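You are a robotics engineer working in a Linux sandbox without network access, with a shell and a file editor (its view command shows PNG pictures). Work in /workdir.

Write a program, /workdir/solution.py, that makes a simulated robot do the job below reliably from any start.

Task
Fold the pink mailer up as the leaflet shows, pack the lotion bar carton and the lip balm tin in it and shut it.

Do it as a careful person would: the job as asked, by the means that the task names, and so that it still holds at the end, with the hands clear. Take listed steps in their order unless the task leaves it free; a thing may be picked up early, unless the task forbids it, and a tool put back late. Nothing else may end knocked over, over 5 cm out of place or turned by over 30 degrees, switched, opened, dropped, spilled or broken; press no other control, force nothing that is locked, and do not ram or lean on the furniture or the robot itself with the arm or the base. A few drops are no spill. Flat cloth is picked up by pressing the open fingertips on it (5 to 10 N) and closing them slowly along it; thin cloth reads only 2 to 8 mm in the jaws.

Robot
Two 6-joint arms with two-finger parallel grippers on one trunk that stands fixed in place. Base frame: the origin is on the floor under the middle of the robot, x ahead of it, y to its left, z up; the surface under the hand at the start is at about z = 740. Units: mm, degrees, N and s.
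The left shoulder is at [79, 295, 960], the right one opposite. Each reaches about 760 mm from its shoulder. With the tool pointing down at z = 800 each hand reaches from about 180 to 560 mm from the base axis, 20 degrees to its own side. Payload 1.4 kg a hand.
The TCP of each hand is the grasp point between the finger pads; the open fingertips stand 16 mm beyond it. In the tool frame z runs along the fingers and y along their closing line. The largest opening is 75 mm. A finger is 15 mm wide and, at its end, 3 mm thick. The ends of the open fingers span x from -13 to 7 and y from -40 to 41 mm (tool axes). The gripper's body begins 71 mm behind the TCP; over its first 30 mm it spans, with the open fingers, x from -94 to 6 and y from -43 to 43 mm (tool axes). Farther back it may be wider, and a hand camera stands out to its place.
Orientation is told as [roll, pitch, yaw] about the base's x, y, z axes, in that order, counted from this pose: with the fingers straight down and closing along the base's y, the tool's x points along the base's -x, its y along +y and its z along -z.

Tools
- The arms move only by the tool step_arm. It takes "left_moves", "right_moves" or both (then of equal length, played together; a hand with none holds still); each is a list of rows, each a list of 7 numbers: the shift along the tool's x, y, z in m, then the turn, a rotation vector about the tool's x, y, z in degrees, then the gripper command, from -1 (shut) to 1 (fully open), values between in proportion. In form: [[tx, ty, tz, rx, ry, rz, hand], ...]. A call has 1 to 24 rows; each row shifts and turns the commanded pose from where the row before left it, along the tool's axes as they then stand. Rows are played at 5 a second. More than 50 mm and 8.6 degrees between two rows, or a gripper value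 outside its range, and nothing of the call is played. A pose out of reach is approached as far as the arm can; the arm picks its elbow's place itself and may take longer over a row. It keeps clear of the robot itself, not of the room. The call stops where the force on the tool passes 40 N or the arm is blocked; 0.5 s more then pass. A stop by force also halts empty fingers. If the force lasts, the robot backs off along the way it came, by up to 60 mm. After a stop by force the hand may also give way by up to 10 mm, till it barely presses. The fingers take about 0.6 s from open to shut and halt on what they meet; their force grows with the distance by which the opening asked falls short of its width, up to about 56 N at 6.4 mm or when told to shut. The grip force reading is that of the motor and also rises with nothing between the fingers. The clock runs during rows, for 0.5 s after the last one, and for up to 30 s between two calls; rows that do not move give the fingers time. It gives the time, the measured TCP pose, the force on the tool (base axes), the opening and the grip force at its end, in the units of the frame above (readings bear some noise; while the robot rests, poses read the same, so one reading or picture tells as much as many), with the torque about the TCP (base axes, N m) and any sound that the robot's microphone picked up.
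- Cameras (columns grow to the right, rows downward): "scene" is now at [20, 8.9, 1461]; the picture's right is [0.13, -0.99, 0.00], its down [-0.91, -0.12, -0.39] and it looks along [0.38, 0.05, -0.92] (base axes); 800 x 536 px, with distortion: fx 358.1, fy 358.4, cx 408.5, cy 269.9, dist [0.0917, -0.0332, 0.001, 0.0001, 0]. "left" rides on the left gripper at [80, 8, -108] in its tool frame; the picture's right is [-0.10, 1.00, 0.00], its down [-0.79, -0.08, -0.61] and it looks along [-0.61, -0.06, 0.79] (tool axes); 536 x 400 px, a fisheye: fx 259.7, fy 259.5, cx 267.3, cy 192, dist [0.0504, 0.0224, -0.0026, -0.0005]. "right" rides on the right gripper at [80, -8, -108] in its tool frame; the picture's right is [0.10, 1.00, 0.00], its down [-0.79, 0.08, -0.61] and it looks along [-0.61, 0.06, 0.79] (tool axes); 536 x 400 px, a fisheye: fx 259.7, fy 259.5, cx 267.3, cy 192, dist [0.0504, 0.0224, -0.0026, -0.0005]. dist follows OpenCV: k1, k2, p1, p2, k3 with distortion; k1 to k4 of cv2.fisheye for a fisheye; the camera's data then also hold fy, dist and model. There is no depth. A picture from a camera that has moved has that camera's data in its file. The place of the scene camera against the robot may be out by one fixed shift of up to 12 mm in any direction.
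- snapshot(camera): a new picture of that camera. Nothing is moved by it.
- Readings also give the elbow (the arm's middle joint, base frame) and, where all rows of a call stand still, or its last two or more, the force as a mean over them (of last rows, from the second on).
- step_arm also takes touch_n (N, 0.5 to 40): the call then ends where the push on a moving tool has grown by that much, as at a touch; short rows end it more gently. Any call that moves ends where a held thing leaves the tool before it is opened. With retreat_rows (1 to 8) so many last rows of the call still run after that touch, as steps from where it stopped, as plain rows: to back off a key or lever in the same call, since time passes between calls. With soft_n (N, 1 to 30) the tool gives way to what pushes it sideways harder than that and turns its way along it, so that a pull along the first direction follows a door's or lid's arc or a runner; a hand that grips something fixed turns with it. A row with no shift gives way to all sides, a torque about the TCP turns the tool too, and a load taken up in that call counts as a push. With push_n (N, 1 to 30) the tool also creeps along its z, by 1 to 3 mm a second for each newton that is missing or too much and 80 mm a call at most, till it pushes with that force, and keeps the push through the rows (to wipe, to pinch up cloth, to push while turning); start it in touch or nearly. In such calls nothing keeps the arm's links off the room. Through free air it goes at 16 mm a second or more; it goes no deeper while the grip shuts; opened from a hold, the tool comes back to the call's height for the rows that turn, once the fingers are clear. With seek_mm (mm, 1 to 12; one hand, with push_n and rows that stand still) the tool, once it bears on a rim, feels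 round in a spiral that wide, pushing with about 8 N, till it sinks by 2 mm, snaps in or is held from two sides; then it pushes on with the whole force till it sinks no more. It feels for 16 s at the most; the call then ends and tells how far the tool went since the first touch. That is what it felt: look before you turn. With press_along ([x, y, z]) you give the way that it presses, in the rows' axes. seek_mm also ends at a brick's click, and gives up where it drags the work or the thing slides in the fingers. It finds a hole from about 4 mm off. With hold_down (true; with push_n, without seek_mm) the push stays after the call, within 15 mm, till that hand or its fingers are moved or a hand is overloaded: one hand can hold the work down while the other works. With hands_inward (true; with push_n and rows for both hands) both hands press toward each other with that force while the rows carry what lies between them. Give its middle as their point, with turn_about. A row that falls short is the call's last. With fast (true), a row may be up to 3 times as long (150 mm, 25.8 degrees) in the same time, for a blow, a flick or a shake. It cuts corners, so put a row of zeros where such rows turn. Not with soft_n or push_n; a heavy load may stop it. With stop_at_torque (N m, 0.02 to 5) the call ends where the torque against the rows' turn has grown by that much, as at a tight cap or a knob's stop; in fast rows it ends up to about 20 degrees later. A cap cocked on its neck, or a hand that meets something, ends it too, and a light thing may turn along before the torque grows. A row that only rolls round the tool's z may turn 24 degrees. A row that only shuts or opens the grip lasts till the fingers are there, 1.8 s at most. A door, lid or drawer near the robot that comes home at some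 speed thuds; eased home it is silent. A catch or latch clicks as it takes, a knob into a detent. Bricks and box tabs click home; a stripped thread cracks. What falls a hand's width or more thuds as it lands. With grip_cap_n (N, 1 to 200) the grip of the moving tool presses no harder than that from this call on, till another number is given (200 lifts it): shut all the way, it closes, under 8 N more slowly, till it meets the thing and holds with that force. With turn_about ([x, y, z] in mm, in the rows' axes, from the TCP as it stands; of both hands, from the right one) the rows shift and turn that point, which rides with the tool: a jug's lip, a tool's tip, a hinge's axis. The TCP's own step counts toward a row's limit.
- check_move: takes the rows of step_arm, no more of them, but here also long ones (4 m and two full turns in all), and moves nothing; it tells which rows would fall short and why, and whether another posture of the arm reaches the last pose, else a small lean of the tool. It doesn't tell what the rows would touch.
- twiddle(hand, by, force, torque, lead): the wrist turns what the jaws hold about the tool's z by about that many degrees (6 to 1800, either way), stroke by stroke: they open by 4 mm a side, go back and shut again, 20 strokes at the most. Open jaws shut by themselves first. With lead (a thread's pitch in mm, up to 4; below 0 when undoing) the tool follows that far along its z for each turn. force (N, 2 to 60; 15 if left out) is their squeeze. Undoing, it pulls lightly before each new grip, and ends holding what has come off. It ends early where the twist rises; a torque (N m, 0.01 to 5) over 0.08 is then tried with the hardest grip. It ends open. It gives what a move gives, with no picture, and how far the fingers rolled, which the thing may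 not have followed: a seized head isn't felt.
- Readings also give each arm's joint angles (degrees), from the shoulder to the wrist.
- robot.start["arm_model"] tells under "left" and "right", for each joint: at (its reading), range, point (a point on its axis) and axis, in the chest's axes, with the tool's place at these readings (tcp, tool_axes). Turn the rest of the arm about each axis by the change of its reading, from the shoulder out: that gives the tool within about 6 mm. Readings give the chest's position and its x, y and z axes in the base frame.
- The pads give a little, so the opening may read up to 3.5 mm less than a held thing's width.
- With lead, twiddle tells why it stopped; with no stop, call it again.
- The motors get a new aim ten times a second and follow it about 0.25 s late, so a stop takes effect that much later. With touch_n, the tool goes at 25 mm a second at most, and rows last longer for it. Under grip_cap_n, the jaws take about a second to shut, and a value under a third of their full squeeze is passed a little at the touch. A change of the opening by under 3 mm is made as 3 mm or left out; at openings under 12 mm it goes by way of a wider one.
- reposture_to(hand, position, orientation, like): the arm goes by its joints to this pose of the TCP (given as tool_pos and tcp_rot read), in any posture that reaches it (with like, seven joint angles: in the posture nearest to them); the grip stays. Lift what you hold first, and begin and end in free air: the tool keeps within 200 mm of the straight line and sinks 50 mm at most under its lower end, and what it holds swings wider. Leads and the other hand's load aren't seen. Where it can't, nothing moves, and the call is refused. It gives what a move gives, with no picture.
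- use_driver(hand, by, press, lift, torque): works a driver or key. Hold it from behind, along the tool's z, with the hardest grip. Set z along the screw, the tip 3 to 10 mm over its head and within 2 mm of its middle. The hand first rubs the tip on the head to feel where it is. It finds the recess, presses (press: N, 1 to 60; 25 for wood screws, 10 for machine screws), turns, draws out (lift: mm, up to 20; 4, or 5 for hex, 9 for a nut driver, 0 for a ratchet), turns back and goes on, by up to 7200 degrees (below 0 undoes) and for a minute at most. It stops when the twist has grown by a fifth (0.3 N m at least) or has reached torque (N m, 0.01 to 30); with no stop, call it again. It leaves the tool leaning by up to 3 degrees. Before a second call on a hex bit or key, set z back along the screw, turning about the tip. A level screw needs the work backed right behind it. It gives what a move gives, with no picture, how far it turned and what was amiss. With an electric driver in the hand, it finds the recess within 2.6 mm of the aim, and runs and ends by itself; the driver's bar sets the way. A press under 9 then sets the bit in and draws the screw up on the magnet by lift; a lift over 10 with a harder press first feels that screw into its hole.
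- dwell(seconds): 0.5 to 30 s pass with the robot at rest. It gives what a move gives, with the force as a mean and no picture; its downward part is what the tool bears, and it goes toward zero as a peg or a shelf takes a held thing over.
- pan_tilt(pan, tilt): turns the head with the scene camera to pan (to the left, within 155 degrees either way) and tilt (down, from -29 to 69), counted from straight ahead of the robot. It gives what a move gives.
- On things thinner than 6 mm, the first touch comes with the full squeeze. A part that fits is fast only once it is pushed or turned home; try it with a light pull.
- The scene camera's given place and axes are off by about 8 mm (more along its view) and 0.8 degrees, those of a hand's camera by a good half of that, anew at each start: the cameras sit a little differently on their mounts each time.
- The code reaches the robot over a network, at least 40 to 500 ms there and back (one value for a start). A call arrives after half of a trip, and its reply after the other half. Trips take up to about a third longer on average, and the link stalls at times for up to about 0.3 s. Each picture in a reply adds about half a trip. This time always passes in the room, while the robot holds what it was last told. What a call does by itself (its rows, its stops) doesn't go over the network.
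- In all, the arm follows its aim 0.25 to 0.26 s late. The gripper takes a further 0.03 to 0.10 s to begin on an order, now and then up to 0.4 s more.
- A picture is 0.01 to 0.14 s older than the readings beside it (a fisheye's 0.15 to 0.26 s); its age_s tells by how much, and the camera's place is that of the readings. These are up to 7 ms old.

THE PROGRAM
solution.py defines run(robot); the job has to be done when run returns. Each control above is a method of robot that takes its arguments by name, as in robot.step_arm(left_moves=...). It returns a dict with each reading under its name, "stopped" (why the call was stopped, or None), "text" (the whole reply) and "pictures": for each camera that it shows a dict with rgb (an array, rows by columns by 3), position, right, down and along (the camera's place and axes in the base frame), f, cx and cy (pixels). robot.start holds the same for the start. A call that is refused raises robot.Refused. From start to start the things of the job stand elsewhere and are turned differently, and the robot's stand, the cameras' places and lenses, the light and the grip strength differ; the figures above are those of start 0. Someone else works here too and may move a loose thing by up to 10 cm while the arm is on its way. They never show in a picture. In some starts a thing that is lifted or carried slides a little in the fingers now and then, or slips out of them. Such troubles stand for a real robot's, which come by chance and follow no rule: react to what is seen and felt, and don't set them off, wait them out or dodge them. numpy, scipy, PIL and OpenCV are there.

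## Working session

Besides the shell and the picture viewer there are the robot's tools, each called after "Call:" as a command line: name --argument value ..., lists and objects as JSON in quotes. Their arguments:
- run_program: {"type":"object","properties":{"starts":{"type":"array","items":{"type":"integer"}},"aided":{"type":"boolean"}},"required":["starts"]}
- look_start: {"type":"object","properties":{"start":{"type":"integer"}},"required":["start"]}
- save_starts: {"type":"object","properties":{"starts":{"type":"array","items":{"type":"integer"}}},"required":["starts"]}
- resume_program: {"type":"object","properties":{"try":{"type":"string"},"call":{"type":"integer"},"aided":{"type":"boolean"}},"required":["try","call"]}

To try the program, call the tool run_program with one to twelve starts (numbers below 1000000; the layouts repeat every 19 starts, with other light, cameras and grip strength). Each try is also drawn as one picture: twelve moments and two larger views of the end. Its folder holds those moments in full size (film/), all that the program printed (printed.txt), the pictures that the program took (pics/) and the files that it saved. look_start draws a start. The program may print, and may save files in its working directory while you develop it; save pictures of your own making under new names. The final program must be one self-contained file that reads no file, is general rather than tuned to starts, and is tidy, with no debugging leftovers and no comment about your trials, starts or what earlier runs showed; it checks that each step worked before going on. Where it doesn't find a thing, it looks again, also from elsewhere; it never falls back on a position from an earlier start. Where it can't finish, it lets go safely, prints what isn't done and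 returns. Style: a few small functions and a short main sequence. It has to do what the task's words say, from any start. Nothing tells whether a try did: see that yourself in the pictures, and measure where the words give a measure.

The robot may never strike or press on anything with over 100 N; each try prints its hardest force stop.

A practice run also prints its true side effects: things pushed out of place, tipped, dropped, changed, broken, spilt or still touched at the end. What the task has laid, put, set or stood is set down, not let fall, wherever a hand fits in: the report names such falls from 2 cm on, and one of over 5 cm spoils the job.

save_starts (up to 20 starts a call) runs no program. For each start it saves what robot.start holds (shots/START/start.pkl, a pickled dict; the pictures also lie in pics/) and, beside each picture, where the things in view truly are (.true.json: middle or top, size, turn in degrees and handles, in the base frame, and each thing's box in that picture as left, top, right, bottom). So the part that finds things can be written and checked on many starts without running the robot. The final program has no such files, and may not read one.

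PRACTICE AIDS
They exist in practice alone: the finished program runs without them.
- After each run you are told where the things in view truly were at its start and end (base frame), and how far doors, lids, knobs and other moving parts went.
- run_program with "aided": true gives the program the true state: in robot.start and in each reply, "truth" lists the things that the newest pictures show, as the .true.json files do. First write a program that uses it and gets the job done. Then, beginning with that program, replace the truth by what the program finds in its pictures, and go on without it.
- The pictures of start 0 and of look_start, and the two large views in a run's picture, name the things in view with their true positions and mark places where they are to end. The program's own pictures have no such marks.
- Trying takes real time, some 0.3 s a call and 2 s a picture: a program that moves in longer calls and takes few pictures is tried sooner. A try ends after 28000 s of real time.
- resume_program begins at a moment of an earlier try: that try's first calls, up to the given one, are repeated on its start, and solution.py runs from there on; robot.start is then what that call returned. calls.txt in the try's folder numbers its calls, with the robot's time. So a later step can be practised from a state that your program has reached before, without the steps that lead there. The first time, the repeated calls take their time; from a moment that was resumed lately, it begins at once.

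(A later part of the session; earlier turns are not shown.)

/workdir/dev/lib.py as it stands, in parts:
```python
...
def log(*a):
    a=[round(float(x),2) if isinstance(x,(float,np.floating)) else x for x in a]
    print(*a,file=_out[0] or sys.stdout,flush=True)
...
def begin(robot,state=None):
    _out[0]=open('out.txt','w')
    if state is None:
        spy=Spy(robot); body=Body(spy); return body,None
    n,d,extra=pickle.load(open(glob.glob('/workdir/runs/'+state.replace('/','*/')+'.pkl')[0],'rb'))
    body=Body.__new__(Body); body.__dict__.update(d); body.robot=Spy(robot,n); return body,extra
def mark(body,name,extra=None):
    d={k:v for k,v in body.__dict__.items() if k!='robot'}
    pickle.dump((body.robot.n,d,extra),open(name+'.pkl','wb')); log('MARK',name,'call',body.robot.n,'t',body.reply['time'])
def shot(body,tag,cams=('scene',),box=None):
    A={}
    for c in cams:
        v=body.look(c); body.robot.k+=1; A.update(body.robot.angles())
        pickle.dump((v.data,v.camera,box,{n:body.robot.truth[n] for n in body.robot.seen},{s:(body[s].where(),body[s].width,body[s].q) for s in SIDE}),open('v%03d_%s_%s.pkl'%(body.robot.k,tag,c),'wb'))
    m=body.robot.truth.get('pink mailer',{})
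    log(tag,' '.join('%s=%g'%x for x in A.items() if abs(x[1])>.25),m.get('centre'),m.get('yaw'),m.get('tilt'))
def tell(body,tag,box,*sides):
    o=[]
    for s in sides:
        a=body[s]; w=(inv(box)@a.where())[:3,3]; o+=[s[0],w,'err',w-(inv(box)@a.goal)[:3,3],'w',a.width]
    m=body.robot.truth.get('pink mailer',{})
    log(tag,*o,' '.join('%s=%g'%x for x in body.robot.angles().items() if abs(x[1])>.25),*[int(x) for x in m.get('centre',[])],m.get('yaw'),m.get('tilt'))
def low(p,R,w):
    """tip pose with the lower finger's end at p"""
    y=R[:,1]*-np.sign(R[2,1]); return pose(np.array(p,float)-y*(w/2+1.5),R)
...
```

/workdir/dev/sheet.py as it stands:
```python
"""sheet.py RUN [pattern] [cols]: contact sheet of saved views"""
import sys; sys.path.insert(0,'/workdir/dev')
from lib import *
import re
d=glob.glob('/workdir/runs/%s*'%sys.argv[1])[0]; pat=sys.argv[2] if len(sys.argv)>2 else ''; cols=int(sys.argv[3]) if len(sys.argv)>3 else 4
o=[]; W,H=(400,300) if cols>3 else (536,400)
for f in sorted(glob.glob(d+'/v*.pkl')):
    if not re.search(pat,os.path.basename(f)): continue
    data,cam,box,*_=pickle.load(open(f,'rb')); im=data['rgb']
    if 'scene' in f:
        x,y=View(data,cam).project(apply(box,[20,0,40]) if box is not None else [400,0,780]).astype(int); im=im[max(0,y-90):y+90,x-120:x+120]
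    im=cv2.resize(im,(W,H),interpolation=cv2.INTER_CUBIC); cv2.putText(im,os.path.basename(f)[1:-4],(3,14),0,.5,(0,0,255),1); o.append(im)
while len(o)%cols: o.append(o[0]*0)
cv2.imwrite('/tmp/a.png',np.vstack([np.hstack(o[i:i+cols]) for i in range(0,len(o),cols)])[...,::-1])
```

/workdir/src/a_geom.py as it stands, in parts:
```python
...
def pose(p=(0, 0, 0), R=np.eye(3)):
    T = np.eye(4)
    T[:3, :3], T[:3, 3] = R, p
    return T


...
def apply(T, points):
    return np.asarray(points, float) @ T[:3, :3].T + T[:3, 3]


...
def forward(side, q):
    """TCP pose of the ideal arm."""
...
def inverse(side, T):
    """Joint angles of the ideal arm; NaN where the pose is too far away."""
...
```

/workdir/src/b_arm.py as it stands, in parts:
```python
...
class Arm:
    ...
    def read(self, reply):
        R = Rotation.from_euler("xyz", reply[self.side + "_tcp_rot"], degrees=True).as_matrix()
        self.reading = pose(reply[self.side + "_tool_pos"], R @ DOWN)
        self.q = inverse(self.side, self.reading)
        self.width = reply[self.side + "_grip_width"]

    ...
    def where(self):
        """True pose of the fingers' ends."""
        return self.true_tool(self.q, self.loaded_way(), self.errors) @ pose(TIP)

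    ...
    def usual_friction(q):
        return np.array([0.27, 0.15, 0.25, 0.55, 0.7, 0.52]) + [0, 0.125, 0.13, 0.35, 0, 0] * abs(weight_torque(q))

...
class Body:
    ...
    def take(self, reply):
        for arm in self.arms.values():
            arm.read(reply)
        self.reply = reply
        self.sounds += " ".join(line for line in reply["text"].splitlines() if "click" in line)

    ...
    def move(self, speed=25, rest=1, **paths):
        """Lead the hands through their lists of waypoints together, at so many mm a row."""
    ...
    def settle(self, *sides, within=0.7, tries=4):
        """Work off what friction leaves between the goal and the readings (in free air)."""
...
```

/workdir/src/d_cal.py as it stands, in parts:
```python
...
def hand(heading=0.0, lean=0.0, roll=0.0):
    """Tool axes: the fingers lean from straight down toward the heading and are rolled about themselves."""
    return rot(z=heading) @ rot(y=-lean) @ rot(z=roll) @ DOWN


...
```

```bash
cd /workdir; cat runs/018_start3/out.txt
```

```text
--- 4 90 75 3
down l [ 29.4 185.    3.7] err [ 1.4 -0.1 -0.1] w 74.9  383 40 741 -87.0 0
in l [ 30.1 177.    3.8] err [ 2.1 -1.1  0.1] w 75.0  383 40 741 -87.0 0
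z16 l [ 28.6 167.4  17.3] err [ 0.6 -9.7 -1.4] w 75.0  383 40 741 -87.0 0
in l [ 29.8 179.1   3.8] err [1.8 1.  0.1] w 75.0  383 40 741 -87.0 0
z16 l [ 28.9 167.7  17.4] err [ 0.9 -9.4 -1.4] w 75.0  383 40 741 -87.0 0
--- 10 90 30 1.5
down l [ 28.7 209.    4.1] err [0.7 1.2 0.3] w 30.2  383 40 741 -87.0 0
in l [ 28.6 207.    4.3] err [0.6 6.2 0.4] w 30.6  383 40 741 -87.0 0
z16 l [ 30.1 198.   18. ] err [ 2.1 -1.8 -0.9] w 30.4  383 39 741 -87.0 0
in l [ 28.  209.4   4.2] err [0.  8.6 0.4] w 30.6  383 39 741 -87.0 0
z16 l [ 27.2 198.9  17. ] err [-0.8 -0.8 -1.9] w 30.4  382 39 741 -87.0 0
--- 18 90 30 3
down l [ 27.5 208.9   6.5] err [-0.5  0.6  0.4] w 30.2  382 39 741 -87.0 0
in l [ 30.3 190.4   8.4] err [  2.3 -11.    2.3] w 30.4  382 39 741 -87.0 0
z16 l [ 25.8 188.   21.8] err [ -2.2 -12.3   0.7] w 30.4  382 39 741 -87.0 0
in l [ 30.4 195.3   7.8] err [ 2.4 -6.   1.7] w 30.6  382 39 741 -87.0 0
z16 l [ 26.3 188.8  23.1] err [ -1.7 -11.5   2. ] w 30.4  382 39 741 -87.0 0
--- 25 90 30 3
down l [ 28.2 210.    8.3] err [0.2 1.  0.3] w 30.2  382 39 741 -87.0 0
in l [ 30.  196.    9.9] err [ 2.  -6.1  2. ] w 30.4  382 39 741 -87.0 0
z16 l [ 25.6 193.7  23.2] err [-2.4 -7.3  0.3] w 30.4  382 39 741 -87.0 0
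in l [ 29.7 194.8  11.1] err [ 1.7 -7.3  3.1] w 30.4  382 39 741 -87.0 0
z16 l [ 25.3 191.9  23.8] err [-2.7 -9.1  0.8] w 30.4  382 39 741 -87.0 0
--- 35 90 30 3
down l [ 31.6 215.6  13.1] err [3.6 5.1 2.6] w 30.1  382 39 742 -87.0 0
in l [ 30.8 198.6  15.3] err [ 2.8 -4.9  4.9] w 30.4  382 39 741 -87.0 0
z16 l [ 26.  195.8  26.1] err [-2.  -6.7  0.6] w 30.4  382 39 741 -87.0 0
in l [ 30.5 199.2  15.3] err [ 2.5 -4.3  4.8] w 30.4  382 39 741 -87.0 0
z16 l [ 24.9 195.9  24.3] err [-3.1 -6.6 -1.2] w 30.4  382 39 741 -87.0 0
--- 10 90 0 3
down l [ 28.8 224.2   3.6] err [0.8 0.2 2.6] w 0.0  382 39 741 -87.0 0
in l [ 30.1 211.4   4.4] err [ 2.1 -5.6  3.4] w 0.0  382 39 741 -87.0 0
z16 l [ 30.9 204.   16.8] err [  2.9 -12.    0.8] w 0.0  382 39 741 -87.0 0
in l [ 29.4 211.7   4.5] err [ 1.4 -5.3  3.5] w 0.0  382 39 741 -87.0 0
z16 l [ 30.2 204.2  17. ] err [  2.2 -11.8   1. ] w 0.0  382 39 741 -87.0 0
--- 20 90 0 3
down l [ 32.7 222.9   3.9] err [ 4.7 -1.1  2.9] w 0.0  382 39 741 -87.0 0
in l [ 32.9 209.2   4.9] err [ 4.9 -7.8  3.9] w 0.0  382 39 741 -87.0 0
z16 l [ 29.4 205.6  17.9] err [  1.4 -10.4   1.9] w 0.0  382 39 741 -87.0 0
in l [ 30.5 211.3   4.9] err [ 2.5 -5.7  3.9] w 0.0  382 39 741 -87.0 0
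z16 l [ 29.7 207.3  17.9] err [ 1.7 -8.7  1.9] w 0.0  382 39 741 -87.0 0
--- 40 90 0 3
down l [ 30.2 226.4   3.8] err [2.2 2.4 2.8] w 0.0  382 39 741 -87.0 0
in l [ 31.  215.    5.6] err [ 3.  -2.   4.6] w 0.0  382 39 741 -87.0 0
z16 l [ 28.  211.1  16.7] err [ 0.  -4.9  0.7] w 0.0  382 39 741 -87.0 0
in l [ 29.3 215.6   5.7] err [ 1.3 -1.4  4.7] w 0.0  382 39 741 -87.0 0
z16 l [ 28.7 211.6  17.2] err [ 0.7 -4.4  1.2] w 0.0  382 39 741 -87.0 0
--- 45 0 0 3
down l [ 29.9 220.8   6.4] err [ 1.9 -3.2  5.4] w 0.0  382 39 741 -87.0 0
in l [ 30.8 207.3   7.4] err [ 2.8 -9.7  6.4] w 0.0  382 39 741 -87.0 0
z16 l [ 28.7 206.5  20.4] err [ 0.7 -9.5  4.4] w 0.0  382 39 741 -87.0 0
in l [ 33.  208.7   7.7] err [ 5.  -8.3  6.7] w 0.0  382 39 741 -87.0 0
z16 l [ 29.5 208.7  19.3] err [ 1.5 -7.3  3.3] w 0.0  382 39 741 -87.0 0
--- 30 45 0 3
down l [ 29.1 224.4   5.2] err [1.1 0.4 4.2] w 0.0  382 39 741 -87.0 0
in l [ 32.1 214.8   6.7] err [ 4.1 -2.2  5.7] w 0.0  382 39 741 -87.0 0
z16 l [ 32.  207.6  18. ] err [ 4.  -8.4  2. ] w 0.0  382 39 741 -87.0 0
in l [ 30.9 216.6   6.4] err [ 2.9 -0.4  5.4] w 0.0  382 39 741 -87.0 0
z16 l [ 30.2 209.2  16.6] err [ 2.2 -6.8  0.6] w 0.0  382 39 741 -87.0 0
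--- 20 60 30 3
down l [ 20.  211.2   9.1] err [0.3 0.6 3.3] w 29.9  382 39 741 -87.0 0
in l [ 21.9 201.1  10.3] err [ 2.1 -2.5  4.4] w 30.1  382 39 741 -87.0 0
z16 l [ 23.  191.9  22.6] err [  3.3 -10.7   1.7] w 30.1  382 39 741 -87.0 0
in l [ 21.7 201.   10.1] err [ 1.9 -2.5  4.2] w 30.1  382 39 741 -87.0 0
z16 l [ 23.2 191.9  22.3] err [  3.5 -10.6   1.4] w 30.1  382 39 741 -87.0 0
--- 20 120 30 3
down l [ 39.1 214.6   9.4] err [2.8 4.  3.5] w 29.9  382 39 741 -87.0 0
in l [ 40.1 202.4  11.2] err [ 3.8 -1.2  5.3] w 30.1  382 39 741 -87.0 0
z16 l [ 40.7 195.8  23.5] err [ 4.5 -6.8  2.6] w 30.1  382 39 741 -87.0 0
in l [ 39.8 201.7  11.2] err [ 3.6 -1.9  5.3] w 30.1  382 39 741 -87.0 0
z16 l [ 38.7 196.1  22.7] err [ 2.4 -6.5  1.8] w 30.1  382 39 741 -87.0 0
```

```bash
cd /workdir; cat > solution.py <<'EOF'
import sys; sys.path.insert(0,'/workdir/dev')
from lib import *
def run(robot):
    body,M=begin(robot,'013/held'); a=body['left']
    w=75
    def W(x,z,t=25,w=75): return Way(M@low([x,55,z],rot(y=-t)@hand(-90,30,0),w),w)
    def T(tag): tell(body,tag,M,'left'); log('      dq',inverse('left',a.sent)-a.q)
    body.move(left=[W(-125,50),W(-125,8)]); body.settle('left')
    for x,z in ((-125,-14),(-108,-14),(-106,-8),(-104,-2),(-102,4),(-100,10),(-96,20),(-88,30)):
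        body.move(left=W(x,z),speed=3); T((x,z))
        if z in(-14,10): shot(body,'s',('left','right'),M)
    if body.robot.truth['F']['now']<20: return
    A=lambda a,r,t=1:W(-51.6-r*cos(a)-3*sin(a),1.5+r*sin(a)-3*cos(a),t)
    body.move(left=[A(60,45,20)],speed=4); T(60)
    body.move(left=[A(30,45,25)],speed=4); T('back')
    body.move(left=[A(60,45,20),A(80,45)],speed=4); T(80)
    for b in (90,90,110,130,150,170):
        body.move(left=[A(x,45) for x in range(90,b+1,10)],speed=5,rest=3); T('fold%d'%b)
        body.move(left=[A(x,45) for x in range(b,39,-10)],speed=8); T('  free')
        body.take(body.robot.dwell(seconds=5)); tell(body,'  5 s',M)
    body.take(body.robot.dwell(seconds=25)); tell(body,'  30 s',M)
    shot(body,'end',('left','right','scene'),M)
    mark(body,'a',M)
EOF
```

```text
(no output)
```

Call:
resume_program --try "013_start3" --call 56 --aided true

```text
start 3: the program ran to its end; ended at 122 s after 19 calls; force stops 0; side effects: mailer is still touched; mailer front is still touched; picture: runs/019_start3/film.png
truly, at the start (base frame, mm): pink mailer middle [383.0, 40.0, 741.0], turned -87.0 degrees; lotion bar carton middle [511.0, 355.0, 749.0], turned -98.0 degrees; pink mailer inside top [387.0, 40.0, 743.0], turned -87.0 degrees; lip balm tin middle [510.0, -287.0, 748.0], turned -111.0 degrees; pink mailer right inner wall middle [392.0, -146.0, 741.0], turned to -0.0 degrees (shut 90.0, open 0.0); pink mailer left inner wall middle [375.0, 225.0, 741.0], turned to -0.0 degrees (shut 90.0, open 0.0); pink mailer right wall top middle [390.0, -113.0, 741.0], turned to -0.0 degrees (shut 90.0, open 0.0); pink mailer left wall top middle [376.0, 192.0, 741.0], turned to -0.0 degrees (shut 90.0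, open 0.0); pink mailer right front ear middle [308.0, -72.0, 741.0], turned to -0.0 degrees (shut 90.0, open 0.0); pink mailer right outer wall middle [389.0, -79.0, 741.0], turned to -0.0 degrees (shut 90.0, open 0.0)
truly, at the end (base frame, mm): pink mailer middle [372.0, 43.0, 747.0], turned -91.0 degrees; lotion bar carton middle [511.0, 355.0, 749.0], turned -98.0 degrees; pink mailer inside top [376.0, 43.0, 749.0], turned -91.0 degrees; lip balm tin middle [510.0, -287.0, 748.0], turned -111.0 degrees; pink mailer right outer wall middle [371.0, -76.0, 741.0], turned to 3.9 degrees (shut 90.0, open 0.0); pink mailer left front ear middle [293.0, 151.0, 758.0], turned to 0.0 degrees (shut 90.0, open 0.0); pink mailer right back ear middle [451.0, -65.0, 742.0], turned to 3.5 degrees (shut 90.0, open 0.0); pink mailer front wall middle [291.0, 44.0, 751.0], turned to 6.1 degrees (shut 90.0, open 0.0); pink mailer right wall top middle [370.0, -110.0, 742.0], turned to -0.0 degrees (shut 90.0, open 0.0); pink mailer back wall middle [454.0, 42.0, 748.0], turned to 0.3 degrees (shut 90.0, open 0.0); pink mailer right inner wall middle [370.0, -143.0, 742.0], turned to -0.0 degrees (shut 90.0, open 0.0); pink mailer left outer wall middle [373.0, 162.0, 755.0], turned to 0.0 degrees (shut 90.0, open 0.0); pink mailer right front ear middle [291.0, -64.0, 744.0], turned to 3.1 degrees (shut 90.0, open 0.0); pink mailer left wall top middle [374.0, 195.0, 758.0], turned to -0.0 degrees (shut 90.0, open 0.0); pink mailer right lid wing middle [534.0, -58.0, 742.0], turned to 2.5 degrees (shut 90.0, open 0.0); pink mailer left inner wall middle [374.0, 228.0, 760.0], turned to -0.0 degrees (shut 90.0, open 0.0)
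truly, parts that move: pink mailer right inner wall turns from 90 (shut) to 0 (open) degrees: -0 at the start, -0 to -0 on the way, -0 at the end; pink mailer left inner wall turns from 90 (shut) to 0 (open) degrees: -0 at the start, -0 to -0 on the way, -0 at the end; pink mailer right wall top turns from 90 (shut) to 0 (open) degrees: -0 at the start, -0 to -0 on the way, -0 at the end; pink mailer left wall top turns from 90 (shut) to 0 (open) degrees: -0 at the start, -0 to -0 on the way, -0 at the end; pink mailer right front ear turns from 90 (shut) to 0 (open) degrees: -0 at the start, -0 to 3.1 on the way, 3.1 at the end; pink mailer right outer wall turns from 90 (shut) to 0 (open) degrees: -0 at the start, -0 to 3.9 on the way, 3.9 at the end; pink mailer right back ear turns from 90 (shut) to 0 (open) degrees: 0 at the start, 0 to 3.5 on the way, 3.5 at the end; pink mailer back wall turns from 90 (shut) to 0 (open) degrees: 0 at the start, 0 to 0.3 on the way, 0.3 at the end
```

```bash
cd /workdir; cat runs/019_start3/out.txt; python dev/sheet.py 019 '' 3
```

```text
(-125, -14) l [-88.4  53.3   3.4] err [ 1.2 -1.7  0.9] w 75.0  367 40 741 -87.0 0
      dq [ 0.3  0.5  0.3 -0.4 -0.3 -0. ]
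s  [367.0, 40.0, 741.0] -87.0 0
(-108, -14) l [-72.4  54.1   2.9] err [ 0.2 -0.9  0.4] w 75.0  367 40 741 -87.0 0
      dq [-0.3  0.6 -0.7  0.9 -0.7 -0.5]
s  [367.0, 40.0, 741.0] -87.0 0
(-106, -8) l [-73.1  55.    5.3] err [-2.4  0.  -3.1] w 75.0 F=1.1 367 40 741 -87.0 0
      dq [-0.2 -1.5 -0.8  1.1 -0.  -0.5]
(-104, -2) l [-74.2  55.7   9.7] err [-5.6  0.7 -4.8] w 75.0 F=2.5 367 40 742 -87.0 0
      dq [-0.4 -1.5 -1.   0.7  0.1 -0.8]
(-102, 4) l [-74.3  57.6  13.1] err [-7.6  2.6 -7.4] w 75.0 F=3.4 367 41 742 -88.0 0
      dq [-0.3 -1.8 -1.1  0.5  0.3 -0.8]
(-100, 10) l [-73.9  59.3  17.7] err [-9.3  4.3 -8.8] w 75.0 F=4.1 Rbe=0.5 Ro=0.5 Rw=0.5 368 41 742 -88.0 0
      dq [-0.2 -1.8 -1.3  0.1  0.4 -0.7]
s F=4.1 Rbe=0.5 Ro=0.5 Rw=0.5 [368.0, 41.0, 742.0] -88.0 0
(-96, 20) l [-72.7  61.7  25.6] err [-12.1   6.7 -10.9] w 75.0 F=5.4 Rfe=1.2 Rbe=1.7 Ro=1.8 Rw=1.4 370 42 744 -89.0 2
      dq [-0.3 -1.7 -1.4 -0.6  0.4 -0.7]
(-88, 30) l [-68.5  64.4  32.5] err [-15.9   9.4 -14. ] w 75.0 F=6.1 B=0.3 Rfe=3.1 Rbe=3.5 Ro=3.9 Rw=2.5 372 43 747 -91.0 4
      dq [-0.3 -1.8 -1.5 -1.8  0.4 -0.8]
```

View /tmp/a.png

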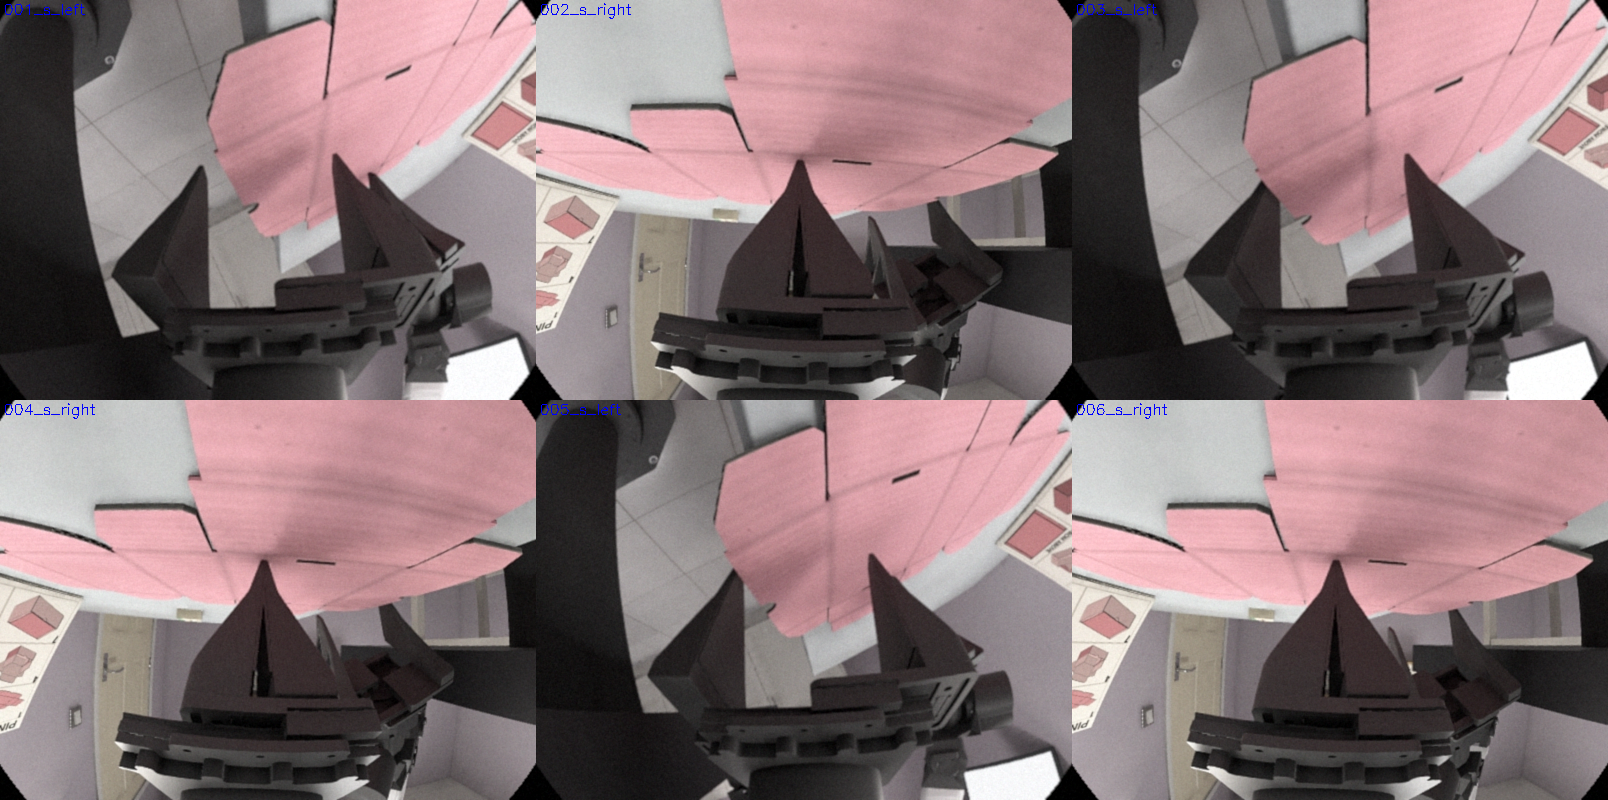

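```bash
cd /workdir; cat >> dev/lib.py <<'EOF'
def est_force(a,M):
    """force that the tip puts on things, mailer frame"""
    q=a.q; here=apply(forward(a.side,q),TIP)
    L=np.array([apply(forward(a.side,q+d),TIP)-here for d in np.eye(6)*.1])/np.radians(100)
    fr=a.drag*a.usual_friction(q)
    t=(inverse(a.side,a.sent)-q+a.droop-fr*a.way)*a.STIFFNESS; w=1/(fr*a.STIFFNESS)
    return M[:3,:3].T@np.linalg.lstsq(L*w[:,None],t*w,rcond=None)[0]
EOF
cat > solution.py <<'EOF'
import sys; sys.path.insert(0,'/workdir/dev')
from lib import *
def run(robot):
    body,M=begin(robot,'013/held'); a=body['left']
    R=hand(90,42,0); R2=hand(110,35,0)
    body.move(right=[Way(M@pose([30,-75,4],R)),Way(M@pose([30,-75,30],R)),Way(M@pose([5,15,30],R2)),Way(M@pose([5,15,5],R2)),Way(M@pose([5,15,5],R2),0,(0,0,-20))],speed=8)
    mark(body,'held',M)
    def W(x,z,t=25,f=(0,0,0),w=40): return Way(M@low([x,35,z],rot(y=-t)@hand(-90,25,0),w),w,M[:3,:3]@f)
    def T(tag): tell(body,tag,M,'left'); log('      F',est_force(a,M))
    body.move(left=[W(-125,50),W(-125,8)]); body.settle('left')
    body.move(left=[W(-125,-12),W(-108,-12)],speed=4)
    def A(b,r,ft,fr,t=25,d=12):
        e=np.array([-cos(b),0,sin(b)]); n=np.array([sin(b),0,cos(b)])
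        p=np.array([-51.6,0,1.5])+r*e-1.5*n+d*np.array([sin(t),0,-cos(t)])-1.5*np.array([cos(t),0,sin(t)])
        return W(p[0],p[2],t,ft*n-fr*e)
    ft=0
    for b in (0,3,6,9,12,16,20,25,30,40,50,60):
        for k in range(2):
            body.move(left=A(b,60.4,ft,max(0,3.5-b/10)),speed=3)
            ft+=0.15*(M[:3,:3].T@(a.goal-a.where())[:3,3])@[sin(b),0,cos(b)]
        T('%d ft %.1f'%(b,ft))
    if body.robot.truth['F']['now']<30: return
    shot(body,'s',('left','right','scene'),M)
    body.move(left=[A(50,60.4,0,0),A(20,60.4,0,0)],speed=4); T('back')
    body.move(left=[A(40,48,0,0,25,0),A(60,48,ft,0,20,0)],speed=4); T(60)
    for b in (80,90,90,110,130):
        body.move(left=[A(x,48,ft,0,max(1,100-x),0) for x in range(70,b+1,10)],speed=5,rest=3); T('fold%d'%b)
        body.move(left=[A(x,48,0,0,min(25,max(1,100-x)),0) for x in range(b,39,-10)],speed=8); T('  free')
        body.take(body.robot.dwell(seconds=5)); tell(body,'  5 s',M)
    body.take(body.robot.dwell(seconds=25)); tell(body,'  30 s',M)
    shot(body,'end',('left','right','scene'),M)
    mark(body,'a',M)
EOF
```

```text
(no output)
```

Call:
resume_program --try "013_start3" --call 56 --aided true

```text
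start 3: the program ran to its end; ended at 143 s after 31 calls; force stops 0; side effects: mailer is still touched; mailer front is still touched; picture: runs/020_start3/film.png
truly, at the start (base frame, mm): pink mailer middle [383.0, 40.0, 741.0], turned -87.0 degrees; lotion bar carton middle [511.0, 355.0, 749.0], turned -98.0 degrees; pink mailer inside top [387.0, 40.0, 743.0], turned -87.0 degrees; lip balm tin middle [510.0, -287.0, 748.0], turned -111.0 degrees; pink mailer right inner wall middle [392.0, -146.0, 741.0], turned to -0.0 degrees (shut 90.0, open 0.0); pink mailer left inner wall middle [375.0, 225.0, 741.0], turned to -0.0 degrees (shut 90.0, open 0.0); pink mailer right wall top middle [390.0, -113.0, 741.0], turned to -0.0 degrees (shut 90.0, open 0.0); pink mailer left wall top middle [376.0, 192.0, 741.0], turned to -0.0 degrees (shut 90.0, open 0.0); pink mailer right front ear middle [308.0, -72.0, 741.0], turned to -0.0 degrees (shut 90.0, open 0.0); pink mailer right outer wall middle [389.0, -79.0, 741.0], turned to -0.0 degrees (shut 90.0, open 0.0)
truly, at the end (base frame, mm): pink mailer middle [367.0, 40.0, 741.0], turned -87.0 degrees; lotion bar carton middle [511.0, 355.0, 749.0], turned -98.0 degrees; pink mailer inside top [371.0, 41.0, 743.0], turned -87.0 degrees; pink mailer front wall middle [289.0, 37.0, 756.0], turned to 29.2 degrees (shut 90.0, open 0.0); pink mailer left front ear middle [286.0, 144.0, 756.0], turned to 0.0 degrees (shut 90.0, open 0.0); pink mailer back wall middle [449.0, 44.0, 741.0], turned to 0.0 degrees (shut 90.0, open 0.0); pink mailer left outer wall middle [362.0, 159.0, 741.0], turned to 0.0 degrees (shut 90.0, open 0.0); pink mailer right outer wall middle [373.0, -79.0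, 742.0], turned to 0.0 degrees (shut 90.0, open 0.0); pink mailer left back ear middle [443.0, 151.0, 742.0], turned to 0.0 degrees (shut 90.0, open 0.0); pink mailer right back ear middle [452.0, -63.0, 742.0], turned to 0.0 degrees (shut 90.0, open 0.0); pink mailer right front ear middle [295.0, -70.0, 756.0], turned to 0.0 degrees (shut 90.0, open 0.0); pink mailer left wall top middle [360.0, 193.0, 742.0], turned to -0.0 degrees (shut 90.0, open 0.0); pink mailer right wall top middle [374.0, -112.0, 742.0], turned to -0.0 degrees (shut 90.0, open 0.0); pink mailer lid middle [529.0, 48.0, 741.0], turned to -0.0 degrees (shut 90.0, open 0.0); pink mailer left inner wall middle [359.0, 226.0, 742.0], turned to -0.0 degrees (shut 90.0, open 0.0); pink mailer left lid wing middle [525.0, 147.0, 742.0], turned to 0.0 degrees (shut 90.0, open 0.0)
truly, parts that move: pink mailer right inner wall turns from 90 (shut) to 0 (open) degrees: -0 at the start, -0 to -0 on the way, 0 at the end; pink mailer left inner wall turns from 90 (shut) to 0 (open) degrees: -0 at the start, -0 to -0 on the way, -0 at the end; pink mailer right wall top turns from 90 (shut) to 0 (open) degrees: -0 at the start, -0 to -0 on the way, -0 at the end; pink mailer left wall top turns from 90 (shut) to 0 (open) degrees: -0 at the start, -0 to -0 on the way, -0 at the end; pink mailer right front ear turns from 90 (shut) to 0 (open) degrees: -0 at the start, -0 to -0 on the way, 0 at the end; pink mailer right outer wall turns from 90 (shut) to 0 (open) degrees: -0 at the start, -0 to -0 on the way, 0 at the end; pink mailer right back ear turns from 90 (shut) to 0 (open) degrees: 0 at the start, 0 to 0 on the way, 0 at the end; pink mailer back wall turns from 90 (shut) to 0 (open) degrees: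 0 at the start, 0 to 0 on the way, 0 at the end
```

```bash
cd /workdir; cat runs/020_start3/out.txt; python dev/sheet.py 020 '' 3
```

```text
MARK held call 58 t 106.4
0 ft -0.1 l [-88.   34.6  -2.1] err [ 0.8 -0.4  0.3] w 40.3  367 40 741 -87.0 0
      F [2.5 0.5 1.9]
3 ft 0.4 l [-88.1  34.4  -0.8] err [ 0.7 -0.6 -1.5] w 40.3 F=1.4 367 40 741 -87.0 0
      F [1.2 1.5 4.3]
6 ft 0.8 l [-88.1  34.5   3.1] err [ 0.6 -0.5 -0.8] w 40.2 F=4.9 367 40 741 -87.0 0
      F [2.  0.8 2.5]
9 ft 1.1 l [-87.8  34.5   6. ] err [ 0.5 -0.5 -1.1] w 40.3 F=7.5 367 40 741 -87.0 0
      F [1.6 0.9 2.9]
12 ft 1.7 l [-87.6  34.5   8.3] err [ 0.2 -0.5 -1.9] w 40.2 F=9.4 367 40 741 -87.0 0
      F [1.5 1.1 3.5]
16 ft 2.4 l [-87.8  34.9  12.4] err [-0.9 -0.1 -1.9] w 40.3 F=11.6 367 40 741 -87.0 0
      F [2.2 0.4 2.7]
20 ft 3.5 l [-87.7  35.1  15.6] err [-2.   0.1 -2.7] w 40.3 F=13.6 367 40 741 -87.0 0
      F [2.2 0.7 4. ]
25 ft 4.5 l [-86.3  34.5  20.8] err [-2.5 -0.5 -2.4] w 40.3 F=18.5 367 40 741 -87.0 0
      F [2.7 0.7 4.3]
30 ft 5.5 l [-84.   34.8  26.4] err [-2.5 -0.2 -1.6] w 40.5 F=24 367 40 741 -87.0 0
      F [3.3 0.3 4.4]
  TEXT left hand out of reach, approached as far as the arm can: row 3 (row 3: the arm would meet the other arm; short by 4.0 mm and 0.0 degrees)
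  TEXT left hand out of reach, approached as far as the arm can: row 1 (row 1: the arm would meet the other arm; short by 10.0 mm and 2.0 degrees)
40 ft 7.9 l [-81.6  34.8  31.2] err [-6.  -0.2 -5.6] w 40.5 F=29 367 40 741 -87.0 0
      F [5.8 0.7 3.6]
  TEXT left hand out of reach, approached as far as the arm can: row 1 (row 1: the arm would meet the other arm; short by 6.0 mm and 1.0 degrees)
  TEXT left hand out of reach, approached as far as the arm can: row 1 (row 1: the arm would meet the other arm; short by 23.0 mm and 5.0 degrees)
50 ft 13.4 l [-81.5  34.8  31.3] err [-13.1  -0.2 -13.1] w 40.5 F=29.1 367 40 741 -87.0 0
      F [12.1  1.4  1.2]
  TEXT left hand out of reach, approached as far as the arm can: row 1 (row 1: the arm would meet the other arm; short by 9.0 mm and 1.0 degrees)
  TEXT left hand out of reach, approached as far as the arm can: row 1 (row 1: the arm would meet the other arm; short by 18.0 mm and 4.0 degrees)
60 ft 22.0 l [-81.5  34.8  31.3] err [-21.6  -0.2 -19.3] w 40.5 F=29.2 367 40 741 -87.0 0
      F [24.4 -0.3 -6.7]Traceback (most recent call last):
  File "/workdir/dev/sheet.py", line 14, in <module>
    cv2.imwrite('/tmp/a.png',np.vstack([np.hstack(o[i:i+cols]) for i in range(0,len(o),cols)])[...,::-1])
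                             ~~~~~~~~~^^^^^^^^^^^^^^^^^^^^^^^^^^^^^^^^^^^^^^^^^^^^^^^^^^^^^^^^
    return _nx.concatenate(arrs, 0, dtype=dtype, casting=casting)
           ~~~~~~~~~~~~~~~^^^^^^^^^^^^^^^^^^^^^^^^^^^^^^^^^^^^^^^
ValueError: need at least one array to concatenate
```

```bash
cd /workdir; python - <<'EOF'
s=open('solution.py').read()
s=s.replace("R2=hand(110,35,0)","R2=hand(100,35,0)").replace("[5,15,","[5,-25,").replace("(0,0,-20)","(0,0,-24)").replace("low([x,35,z],rot(y=-t)@hand(-90,25,0)","low([x,55,z],rot(y=-t)@hand(-90,35,0)")
s=s.replace("for b in (0,3,6,9,12,16,20,25,30,40,50,60):","for b in (0,5,10,15,20,25,30,40,50,60):").replace("ft+=0.15*(M[:3,:3].T@(a.goal-a.where())[:3,3])@[sin(b),0,cos(b)]","ft=min(9,ft+0.15*(M[:3,:3].T@(a.goal-a.where())[:3,3])@[sin(b),0,cos(b)])")
open('solution.py','w').write(s)
EOF
```

```text
(no output)
```

Call:
resume_program --try "013_start3" --call 56 --aided true

```text
start 3: the program ran to its end; ended at 240 s after 52 calls; force stops 0; side effects: mailer is still touched; picture: runs/021_start3/film.png
truly, at the start (base frame, mm): pink mailer middle [383.0, 40.0, 741.0], turned -87.0 degrees; lotion bar carton middle [511.0, 355.0, 749.0], turned -98.0 degrees; pink mailer inside top [387.0, 40.0, 743.0], turned -87.0 degrees; lip balm tin middle [510.0, -287.0, 748.0], turned -111.0 degrees; pink mailer right inner wall middle [392.0, -146.0, 741.0], turned to -0.0 degrees (shut 90.0, open 0.0); pink mailer left inner wall middle [375.0, 225.0, 741.0], turned to -0.0 degrees (shut 90.0, open 0.0); pink mailer right wall top middle [390.0, -113.0, 741.0], turned to -0.0 degrees (shut 90.0, open 0.0); pink mailer left wall top middle [376.0, 192.0, 741.0], turned to -0.0 degrees (shut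 90.0, open 0.0); pink mailer right front ear middle [308.0, -72.0, 741.0], turned to -0.0 degrees (shut 90.0, open 0.0); pink mailer right outer wall middle [389.0, -79.0, 741.0], turned to -0.0 degrees (shut 90.0, open 0.0)
truly, at the end (base frame, mm): pink mailer middle [368.0, 40.0, 741.0], turned -88.0 degrees; lotion bar carton middle [511.0, 355.0, 749.0], turned -98.0 degrees; pink mailer inside top [372.0, 40.0, 743.0], turned -88.0 degrees; pink mailer left front ear middle [295.0, 145.0, 765.0], turned to 0.0 degrees (shut 90.0, open 0.0); pink mailer front wall middle [299.0, 37.0, 766.0], turned to 53.1 degrees (shut 90.0, open 0.0); pink mailer right outer wall middle [372.0, -79.0, 742.0], turned to 0.0 degrees (shut 90.0, open 0.0); pink mailer back wall middle [450.0, 43.0, 741.0], turned to 0.0 degrees (shut 90.0, open 0.0); pink mailer right front ear middle [303.0, -70.0, 765.0], turned to 0.0 degrees (shut 90.0, open 0.0); pink mailer right back ear middle [452.0, -65.0, 742.0], turned to 0.0 degrees (shut 90.0, open 0.0); pink mailer left outer wall middle [364.0, 159.0, 742.0], turned to 0.0 degrees (shut 90.0, open 0.0); pink mailer right wall top middle [374.0, -113.0, 742.0], turned to -0.0 degrees (shut 90.0, open 0.0); pink mailer left wall top middle [363.0, 193.0, 742.0], turned to -0.0 degrees (shut 90.0, open 0.0); pink mailer right inner wall middle [375.0, -146.0, 742.0], turned to -0.0 degrees (shut 90.0, open 0.0); pink mailer left inner wall middle [362.0, 226.0, 742.0], turned to -0.0 degrees (shut 90.0, open 0.0); pink mailer left back ear middle [445.0, 150.0, 742.0], turned to 0.0 degrees (shut 90.0, open 0.0); pink mailer lid middle [530.0, 46.0, 741.0], turned to -0.0 degrees (shut 90.0, open 0.0)
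truly, parts that move: pink mailer right inner wall turns from 90 (shut) to 0 (open) degrees: -0 at the start, -0 to -0 on the way, -0 at the end; pink mailer left inner wall turns from 90 (shut) to 0 (open) degrees: -0 at the start, -0 to -0 on the way, -0 at the end; pink mailer right wall top turns from 90 (shut) to 0 (open) degrees: -0 at the start, -0 to -0 on the way, -0 at the end; pink mailer left wall top turns from 90 (shut) to 0 (open) degrees: -0 at the start, -0 to -0 on the way, -0 at the end; pink mailer right front ear turns from 90 (shut) to 0 (open) degrees: -0 at the start, -0 to -0 on the way, 0 at the end; pink mailer right outer wall turns from 90 (shut) to 0 (open) degrees: -0 at the start, -0 to -0 on the way, 0 at the end; pink mailer right back ear turns from 90 (shut) to 0 (open) degrees: 0 at the start, 0 to 0 on the way, 0 at the end; pink mailer back wall turns from 90 (shut) to 0 (open) degrees: 0 at the start, 0 to 0 on the way, 0 at the end
```

```bash
cd /workdir; cat runs/021_start3/out.txt; python dev/sheet.py 021 '' 3
```

```text
MARK held call 58 t 105.6
0 ft -0.3 l [-88.9  53.1  -1.6] err [-0.1 -1.9  0.9] w 39.4  367 40 741 -87.0 0
      F [ 4.1 -0.7 -2.3]
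5 ft -0.2 l [-88.9  53.4   2.6] err [-0.2 -1.6 -0.2] w 39.4 F=4.3 367 40 741 -87.0 0
      F [ 2.9  0.2 -0.9]
10 ft 0.4 l [-89.1  54.8   6.2] err [-1.  -0.2 -1.9] w 39.2 F=6.8 367 40 741 -87.0 0
      F [1.5 1.1 2. ]
15 ft 1.7 l [-89.8  55.3   9.8] err [-2.7  0.3 -3.4] w 39.4 F=8.6 367 40 741 -87.0 0
      F [0.9 2.1 4.7]
20 ft 3.2 l [-89.3  55.8  14.5] err [-3.6  0.8 -3.9] w 39.4 F=11.7 367 40 741 -87.0 0
      F [1.  2.2 6.5]
25 ft 4.9 l [-87.9  55.4  19.2] err [-4.1  0.4 -4. ] w 39.4 F=15.9 367 40 741 -87.0 0
      F [1.7 1.9 6.9]
30 ft 6.4 l [-85.5  54.8  25.5] err [-4.  -0.2 -2.5] w 39.5 F=22 367 40 741 -87.0 0
      F [3.7 0.4 5. ]
40 ft 7.8 l [-79.8  55.1  35.2] err [-4.1  0.1 -1.5] w 39.7 F=31.9 367 40 741 -88.0 0
      F [ 6.3 -1.1  2.9]
50 ft 1.9 l [-53.   50.5  55.4] err [15.4 -4.5 11. ] w 39.4 F=65.2 368 40 741 -88.0 0
      F [ 2.3 -1.1  0.9]
60 ft 1.5 l [-59.3  50.8  51.3] err [ 0.6 -4.2  0.6] w 39.2 F=58.9 368 40 741 -88.0 0
      F [0.6 1.5 2.4]
s F=58.9 [368.0, 40.0, 741.0] -88.0 0
back l [-83.6  54.6  18.6] err [ 2.1 -0.4  0.2] w 39.0 F=33.1 368 40 741 -88.0 0
      F [-1.2  0.6  1.7]
60 l [-62.   54.6  46.4] err [-3.8 -0.4 -2.7] w 39.2 F=55.8 368 40 741 -88.0 0
      F [1.  1.4 2.8]
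fold80 l [-48.1  55.6  51.7] err [-5.4  0.6 -3.6] w 39.2 F=70.1 368 40 741 -88.0 0
      F [1.8 0.5 1. ]
  free l [-73.7  57.7  36.8] err [-2.5  2.7 -2.8] w 39.0 F=40.4 368 40 741 -88.0 0
      F [ 0.6 -1.  -0.4]
  5 s F=40.4 368 40 741 -88.0 0
fold90 l [-39.7  55.3  50.6] err [-6.3  0.3 -2.3] w 39.2 F=79.7 368 40 741 -88.0 0
      F [1.9 0.9 1.3]
  free l [-71.8  56.6  38.7] err [-0.6  1.6 -1. ] w 39.0 F=43 368 40 741 -88.0 0
      F [ 0.9 -1.7 -2.2]
  5 s F=43 368 40 741 -88.0 0
fold90 l [-38.8  54.7  50.6] err [-5.4 -0.3 -2.4] w 39.2 F=80.6 368 40 741 -88.0 0
      F [1.8 1.3 2.3]
  free l [-71.   56.   39.4] err [ 0.2  1.  -0.2] w 39.0 F=44.2 368 40 741 -88.0 0
      F [ 0.8 -1.5 -1.7]
  5 s F=44.2 368 40 741 -88.0 0
fold110 l [-28.5  53.8  47. ] err [-11.9  -1.2  -0.4] w 39.4 F=92 368 40 741 -88.0 0
      F [ 3.   0.2 -1.6]
  free l [-70.5  54.9  40.3] err [ 0.8 -0.1  0.6] w 39.0 F=49 368 40 741 -88.0 0
      F [ 0.2 -0.6 -0.9]
  5 s F=49 368 40 741 -88.0 0
fold130 l [-24.8  54.1  37.2] err [-22.9  -0.9  -2.4] w 39.4 F=96.3 368 40 741 -88.0 0
      F [ 3.9  0.7 -1.7]
  free l [-70.5  54.5  40.2] err [ 0.7 -0.5  0.6] w 39.0 F=53.1 368 40 741 -88.0 0
      F [-0.4  0.3  0.4]
  5 s F=53.1 368 40 741 -88.0 0
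  30 s F=53.1 368 40 741 -88.0 0
end F=53.1 [368.0, 40.0, 741.0] -88.0 0
MARK a call 108 t 239.3
```

```bash
cd /workdir; cat > solution.py <<'EOF'
import sys; sys.path.insert(0,'/workdir/dev')
from lib import *
def run(robot):
    body,M=begin(robot,'021/a'); a=body['left']
    R2=hand(100,35,0)
    body.move(right=[Way(M@pose([5,-25,5],R2)),Way(M@pose([5,-25,30],R2)),Way(M@pose([46,-40,30],R2)),Way(M@pose([46,-40,5],R2)),Way(M@pose([46,-40,5],R2),0,(0,0,-22))],speed=8)
    def W(x,z,t=25,f=(0,0,0),w=40): return Way(M@low([x,55,z],rot(y=-t)@hand(-90,35,0),w),w,M[:3,:3]@f)
    def T(tag): tell(body,tag,M,'left'); log('      F',est_force(a,M))
    body.move(left=[W(-110,30),W(-125,50),W(-125,50,w=0)],speed=8)
    def A(b,ft,r=45):
        e=np.array([-cos(b),0,sin(b)]); n=np.array([sin(b),0,cos(b)])
        p=np.array([-51.6,0,1.5])+r*e-4.5*n
        return W(p[0],p[2],np.clip(115-b,1,25),ft*n,0)
    body.move(left=[A(30,0)],speed=8)
    for b in (105,120,135,150,165,178):
        body.move(left=[A(x,0) for x in range(50,b,10)]+[A(b,2.5)],speed=5,rest=3); T('fold%d'%b)
        body.move(left=[A(x,0) for x in range(b,39,-10)]+[A(35,0)],speed=6); T('  free')
    mark(body,'a',M)
    body.move(left=[A(x,0) for x in range(50,b,10)]+[A(b,8)],speed=5,rest=3); T('fold%d'%b)
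    body.take(body.robot.dwell(seconds=25)); tell(body,'  30 s',M)
    body.move(left=[A(x,0) for x in range(b,39,-10)]+[A(35,0)],speed=6); T('  free')
    body.take(body.robot.dwell(seconds=25)); tell(body,'  30 s',M)
    shot(body,'end',('left','right','scene'),M)
    mark(body,'b',M)
EOF
```

```text
(no output)
```

Call:
resume_program --try "021_start3" --call 108 --aided true

```text
start 3: the program ran to its end; ended at 395 s after 32 calls; force stops 0; side effects: mailer is still touched; picture: runs/022_start3/film.png
truly, at the start (base frame, mm): pink mailer middle [383.0, 40.0, 741.0], turned -87.0 degrees; lotion bar carton middle [511.0, 355.0, 749.0], turned -98.0 degrees; pink mailer inside top [387.0, 40.0, 743.0], turned -87.0 degrees; lip balm tin middle [510.0, -287.0, 748.0], turned -111.0 degrees; pink mailer right inner wall middle [392.0, -146.0, 741.0], turned to -0.0 degrees (shut 90.0, open 0.0); pink mailer left inner wall middle [375.0, 225.0, 741.0], turned to -0.0 degrees (shut 90.0, open 0.0); pink mailer right wall top middle [390.0, -113.0, 741.0], turned to -0.0 degrees (shut 90.0, open 0.0); pink mailer left wall top middle [376.0, 192.0, 741.0], turned to -0.0 degrees (shut 90.0, open 0.0); pink mailer right front ear middle [308.0, -72.0, 741.0], turned to -0.0 degrees (shut 90.0, open 0.0); pink mailer right outer wall middle [389.0, -79.0, 741.0], turned to -0.0 degrees (shut 90.0, open 0.0)
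truly, at the end (base frame, mm): pink mailer middle [376.0, 43.0, 741.0], turned -94.0 degrees; lotion bar carton middle [511.0, 355.0, 749.0], turned -98.0 degrees; pink mailer inside top [380.0, 43.0, 743.0], turned -94.0 degrees; lip balm tin middle [510.0, -287.0, 748.0], turned -111.0 degrees; pink mailer back wall middle [458.0, 38.0, 742.0], turned to 0.0 degrees (shut 90.0, open 0.0); pink mailer right back ear middle [449.0, -70.0, 742.0], turned to 0.0 degrees (shut 90.0, open 0.0); pink mailer front wall middle [319.0, 47.0, 771.0], turned to 78.4 degrees (shut 90.0, open 0.0); pink mailer left front ear middle [327.0, 154.0, 770.0], turned to 1.5 degrees (shut 90.0, open 0.0); pink mailer right outer wall middle [368.0, -76.0, 742.0], turned to 0.0 degrees (shut 90.0, open 0.0); pink mailer right wall top middle [366.0, -109.0, 742.0], turned to -0.0 degrees (shut 90.0, open 0.0); pink mailer right front ear middle [311.0, -60.0, 770.0], turned to -1.2 degrees (shut 90.0, open 0.0); pink mailer right lid wing middle [532.0, -67.0, 742.0], turned to 0.0 degrees (shut 90.0, open 0.0); pink mailer lid middle [538.0, 32.0, 742.0], turned to -0.0 degrees (shut 90.0, open 0.0); pink mailer left outer wall middle [384.0, 162.0, 742.0], turned to 0.0 degrees (shut 90.0, open 0.0); pink mailer right inner wall middle [364.0, -142.0, 742.0], turned to -0.0 degrees (shut 90.0, open 0.0); pink mailer left wall top middle [386.0, 196.0, 742.0], turned to -0.0 degrees (shut 90.0, open 0.0)
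truly, parts that move: pink mailer right inner wall turns from 90 (shut) to 0 (open) degrees: -0 at the start, -0 to -0 on the way, -0 at the end; pink mailer left inner wall turns from 90 (shut) to 0 (open) degrees: -0 at the start, -0 to -0 on the way, -0 at the end; pink mailer right wall top turns from 90 (shut) to 0 (open) degrees: -0 at the start, -0 to -0 on the way, -0 at the end; pink mailer left wall top turns from 90 (shut) to 0 (open) degrees: -0 at the start, -0 to -0 on the way, -0 at the end; pink mailer right front ear turns from 90 (shut) to 0 (open) degrees: -0 at the start, -2.3 to -0 on the way, -1.2 at the end; pink mailer right outer wall turns from 90 (shut) to 0 (open) degrees: -0 at the start, -0 to -0 on the way, 0 at the end; pink mailer right back ear turns from 90 (shut) to 0 (open) degrees: 0 at the start, 0 to 0 on the way, 0 at the end; pink mailer back wall turns from 90 (shut) to 0 (open) degrees: 0 at the start, 0 to 0 on the way, 0 at the end
```

```bash
cd /workdir; cat runs/022_start3/out.txt; python dev/sheet.py 022 '' 3
```

```text
fold105 l [-48.7  55.6  44.4] err [-5.9  0.6 -2. ] w 0.0 F=94.4 368 40 742 -88.0 0
      F [ 3.2 -0.1 -1.1]
  free l [-88.6  54.4  24.2] err [ 1.1 -0.6 -0. ] w 0.0 F=53.4 368 40 741 -88.0 0
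      F [-1.   0.8  1.9]
fold120 l [-39.2  54.6  41.2] err [-7.7 -0.4 -1.5] w 0.0 F=108.2 368 40 741 -88.0 0
      F [ 2.8 -0.1 -3. ]
  free l [-88.4  55.1  24.1] err [ 1.3  0.1 -0.2] w 0.0 F=58.1 368 40 741 -88.0 0
      F [-0.9  0.4  0.9]
fold135 l [-38.9  54.6  34.4] err [-17.4  -0.4  -2.2] w 0.0 F=110.9 368 40 741 -88.0 0
      F [ 3.8 -0.  -3.9]
  free l [-88.9  55.1  24.1] err [ 0.8  0.1 -0.1] w 0.0 F=62.1 368 40 741 -88.0 0
      F [-0.4  0.  -0.2]
fold150 l [-37.9  53.8  26.1] err [-24.5  -1.2  -1.8] w 0.0 F=118.7 368 40 741 -88.0 0
      F [ 4.1  0.1 -4.9]
  free l [-89.2  54.5  24.4] err [ 0.4 -0.5  0.1] w 0.0 F=66.4 368 40 741 -88.0 0
      F [-0.5  0.4  0.6]
fold165 l [-36.2  52.   18.4] err [-28.4  -3.    0.9] w 0.0 F=134.1 369 40 741 -88.0 0
      F [ 4.2 -0.4 -7.2]
  free l [-88.8  55.4  24.2] err [ 0.9  0.4 -0. ] w 0.0 F=73.2 369 40 741 -89.0 0
      F [-0.3 -0.3 -0.5]
fold178 l [-38.1  48.   14.6] err [-32.8  -7.    7. ] w 0.0 F=135.4 Lfe=-2.3 Rfe=-2.3 369 40 741 -89.0 0
      F [  4.3  -1.5 -11.6]
  free l [-88.9  55.   24. ] err [ 0.7 -0.  -0.3] w 0.0 F=77.5 Lfe=-1.3 Rfe=-1.3 371 41 741 -90.0 0
      F [-0.8  0.5  1.3]
MARK a call 131 t 326.8
fold178 l [-45.4  55.    2.8] err [-40.1  -0.   -4.8] w 0.0 F=119.6 Lfe=2.2 Rfe=-1.2 371 41 742 -90.0 0
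      F [  3.8  -0.8 -13.9]
  30 s F=119.6 Lfe=2.2 Rfe=-1.2 371 41 741 -90.0 0
  free l [-88.3  55.9  25.1] err [1.4 0.9 0.9] w 0.0 F=78.5 Lfe=1.5 Rfe=-1.2 376 43 741 -94.0 0
      F [ 0.5 -1.4 -2.1]
  30 s F=78.4 Lfe=1.5 Rfe=-1.2 376 43 741 -94.0 0
end F=78.4 Lfe=1.5 Rfe=-1.2 [376.0, 43.0, 741.0] -94.0 0
MARK b call 140 t 394.2
```

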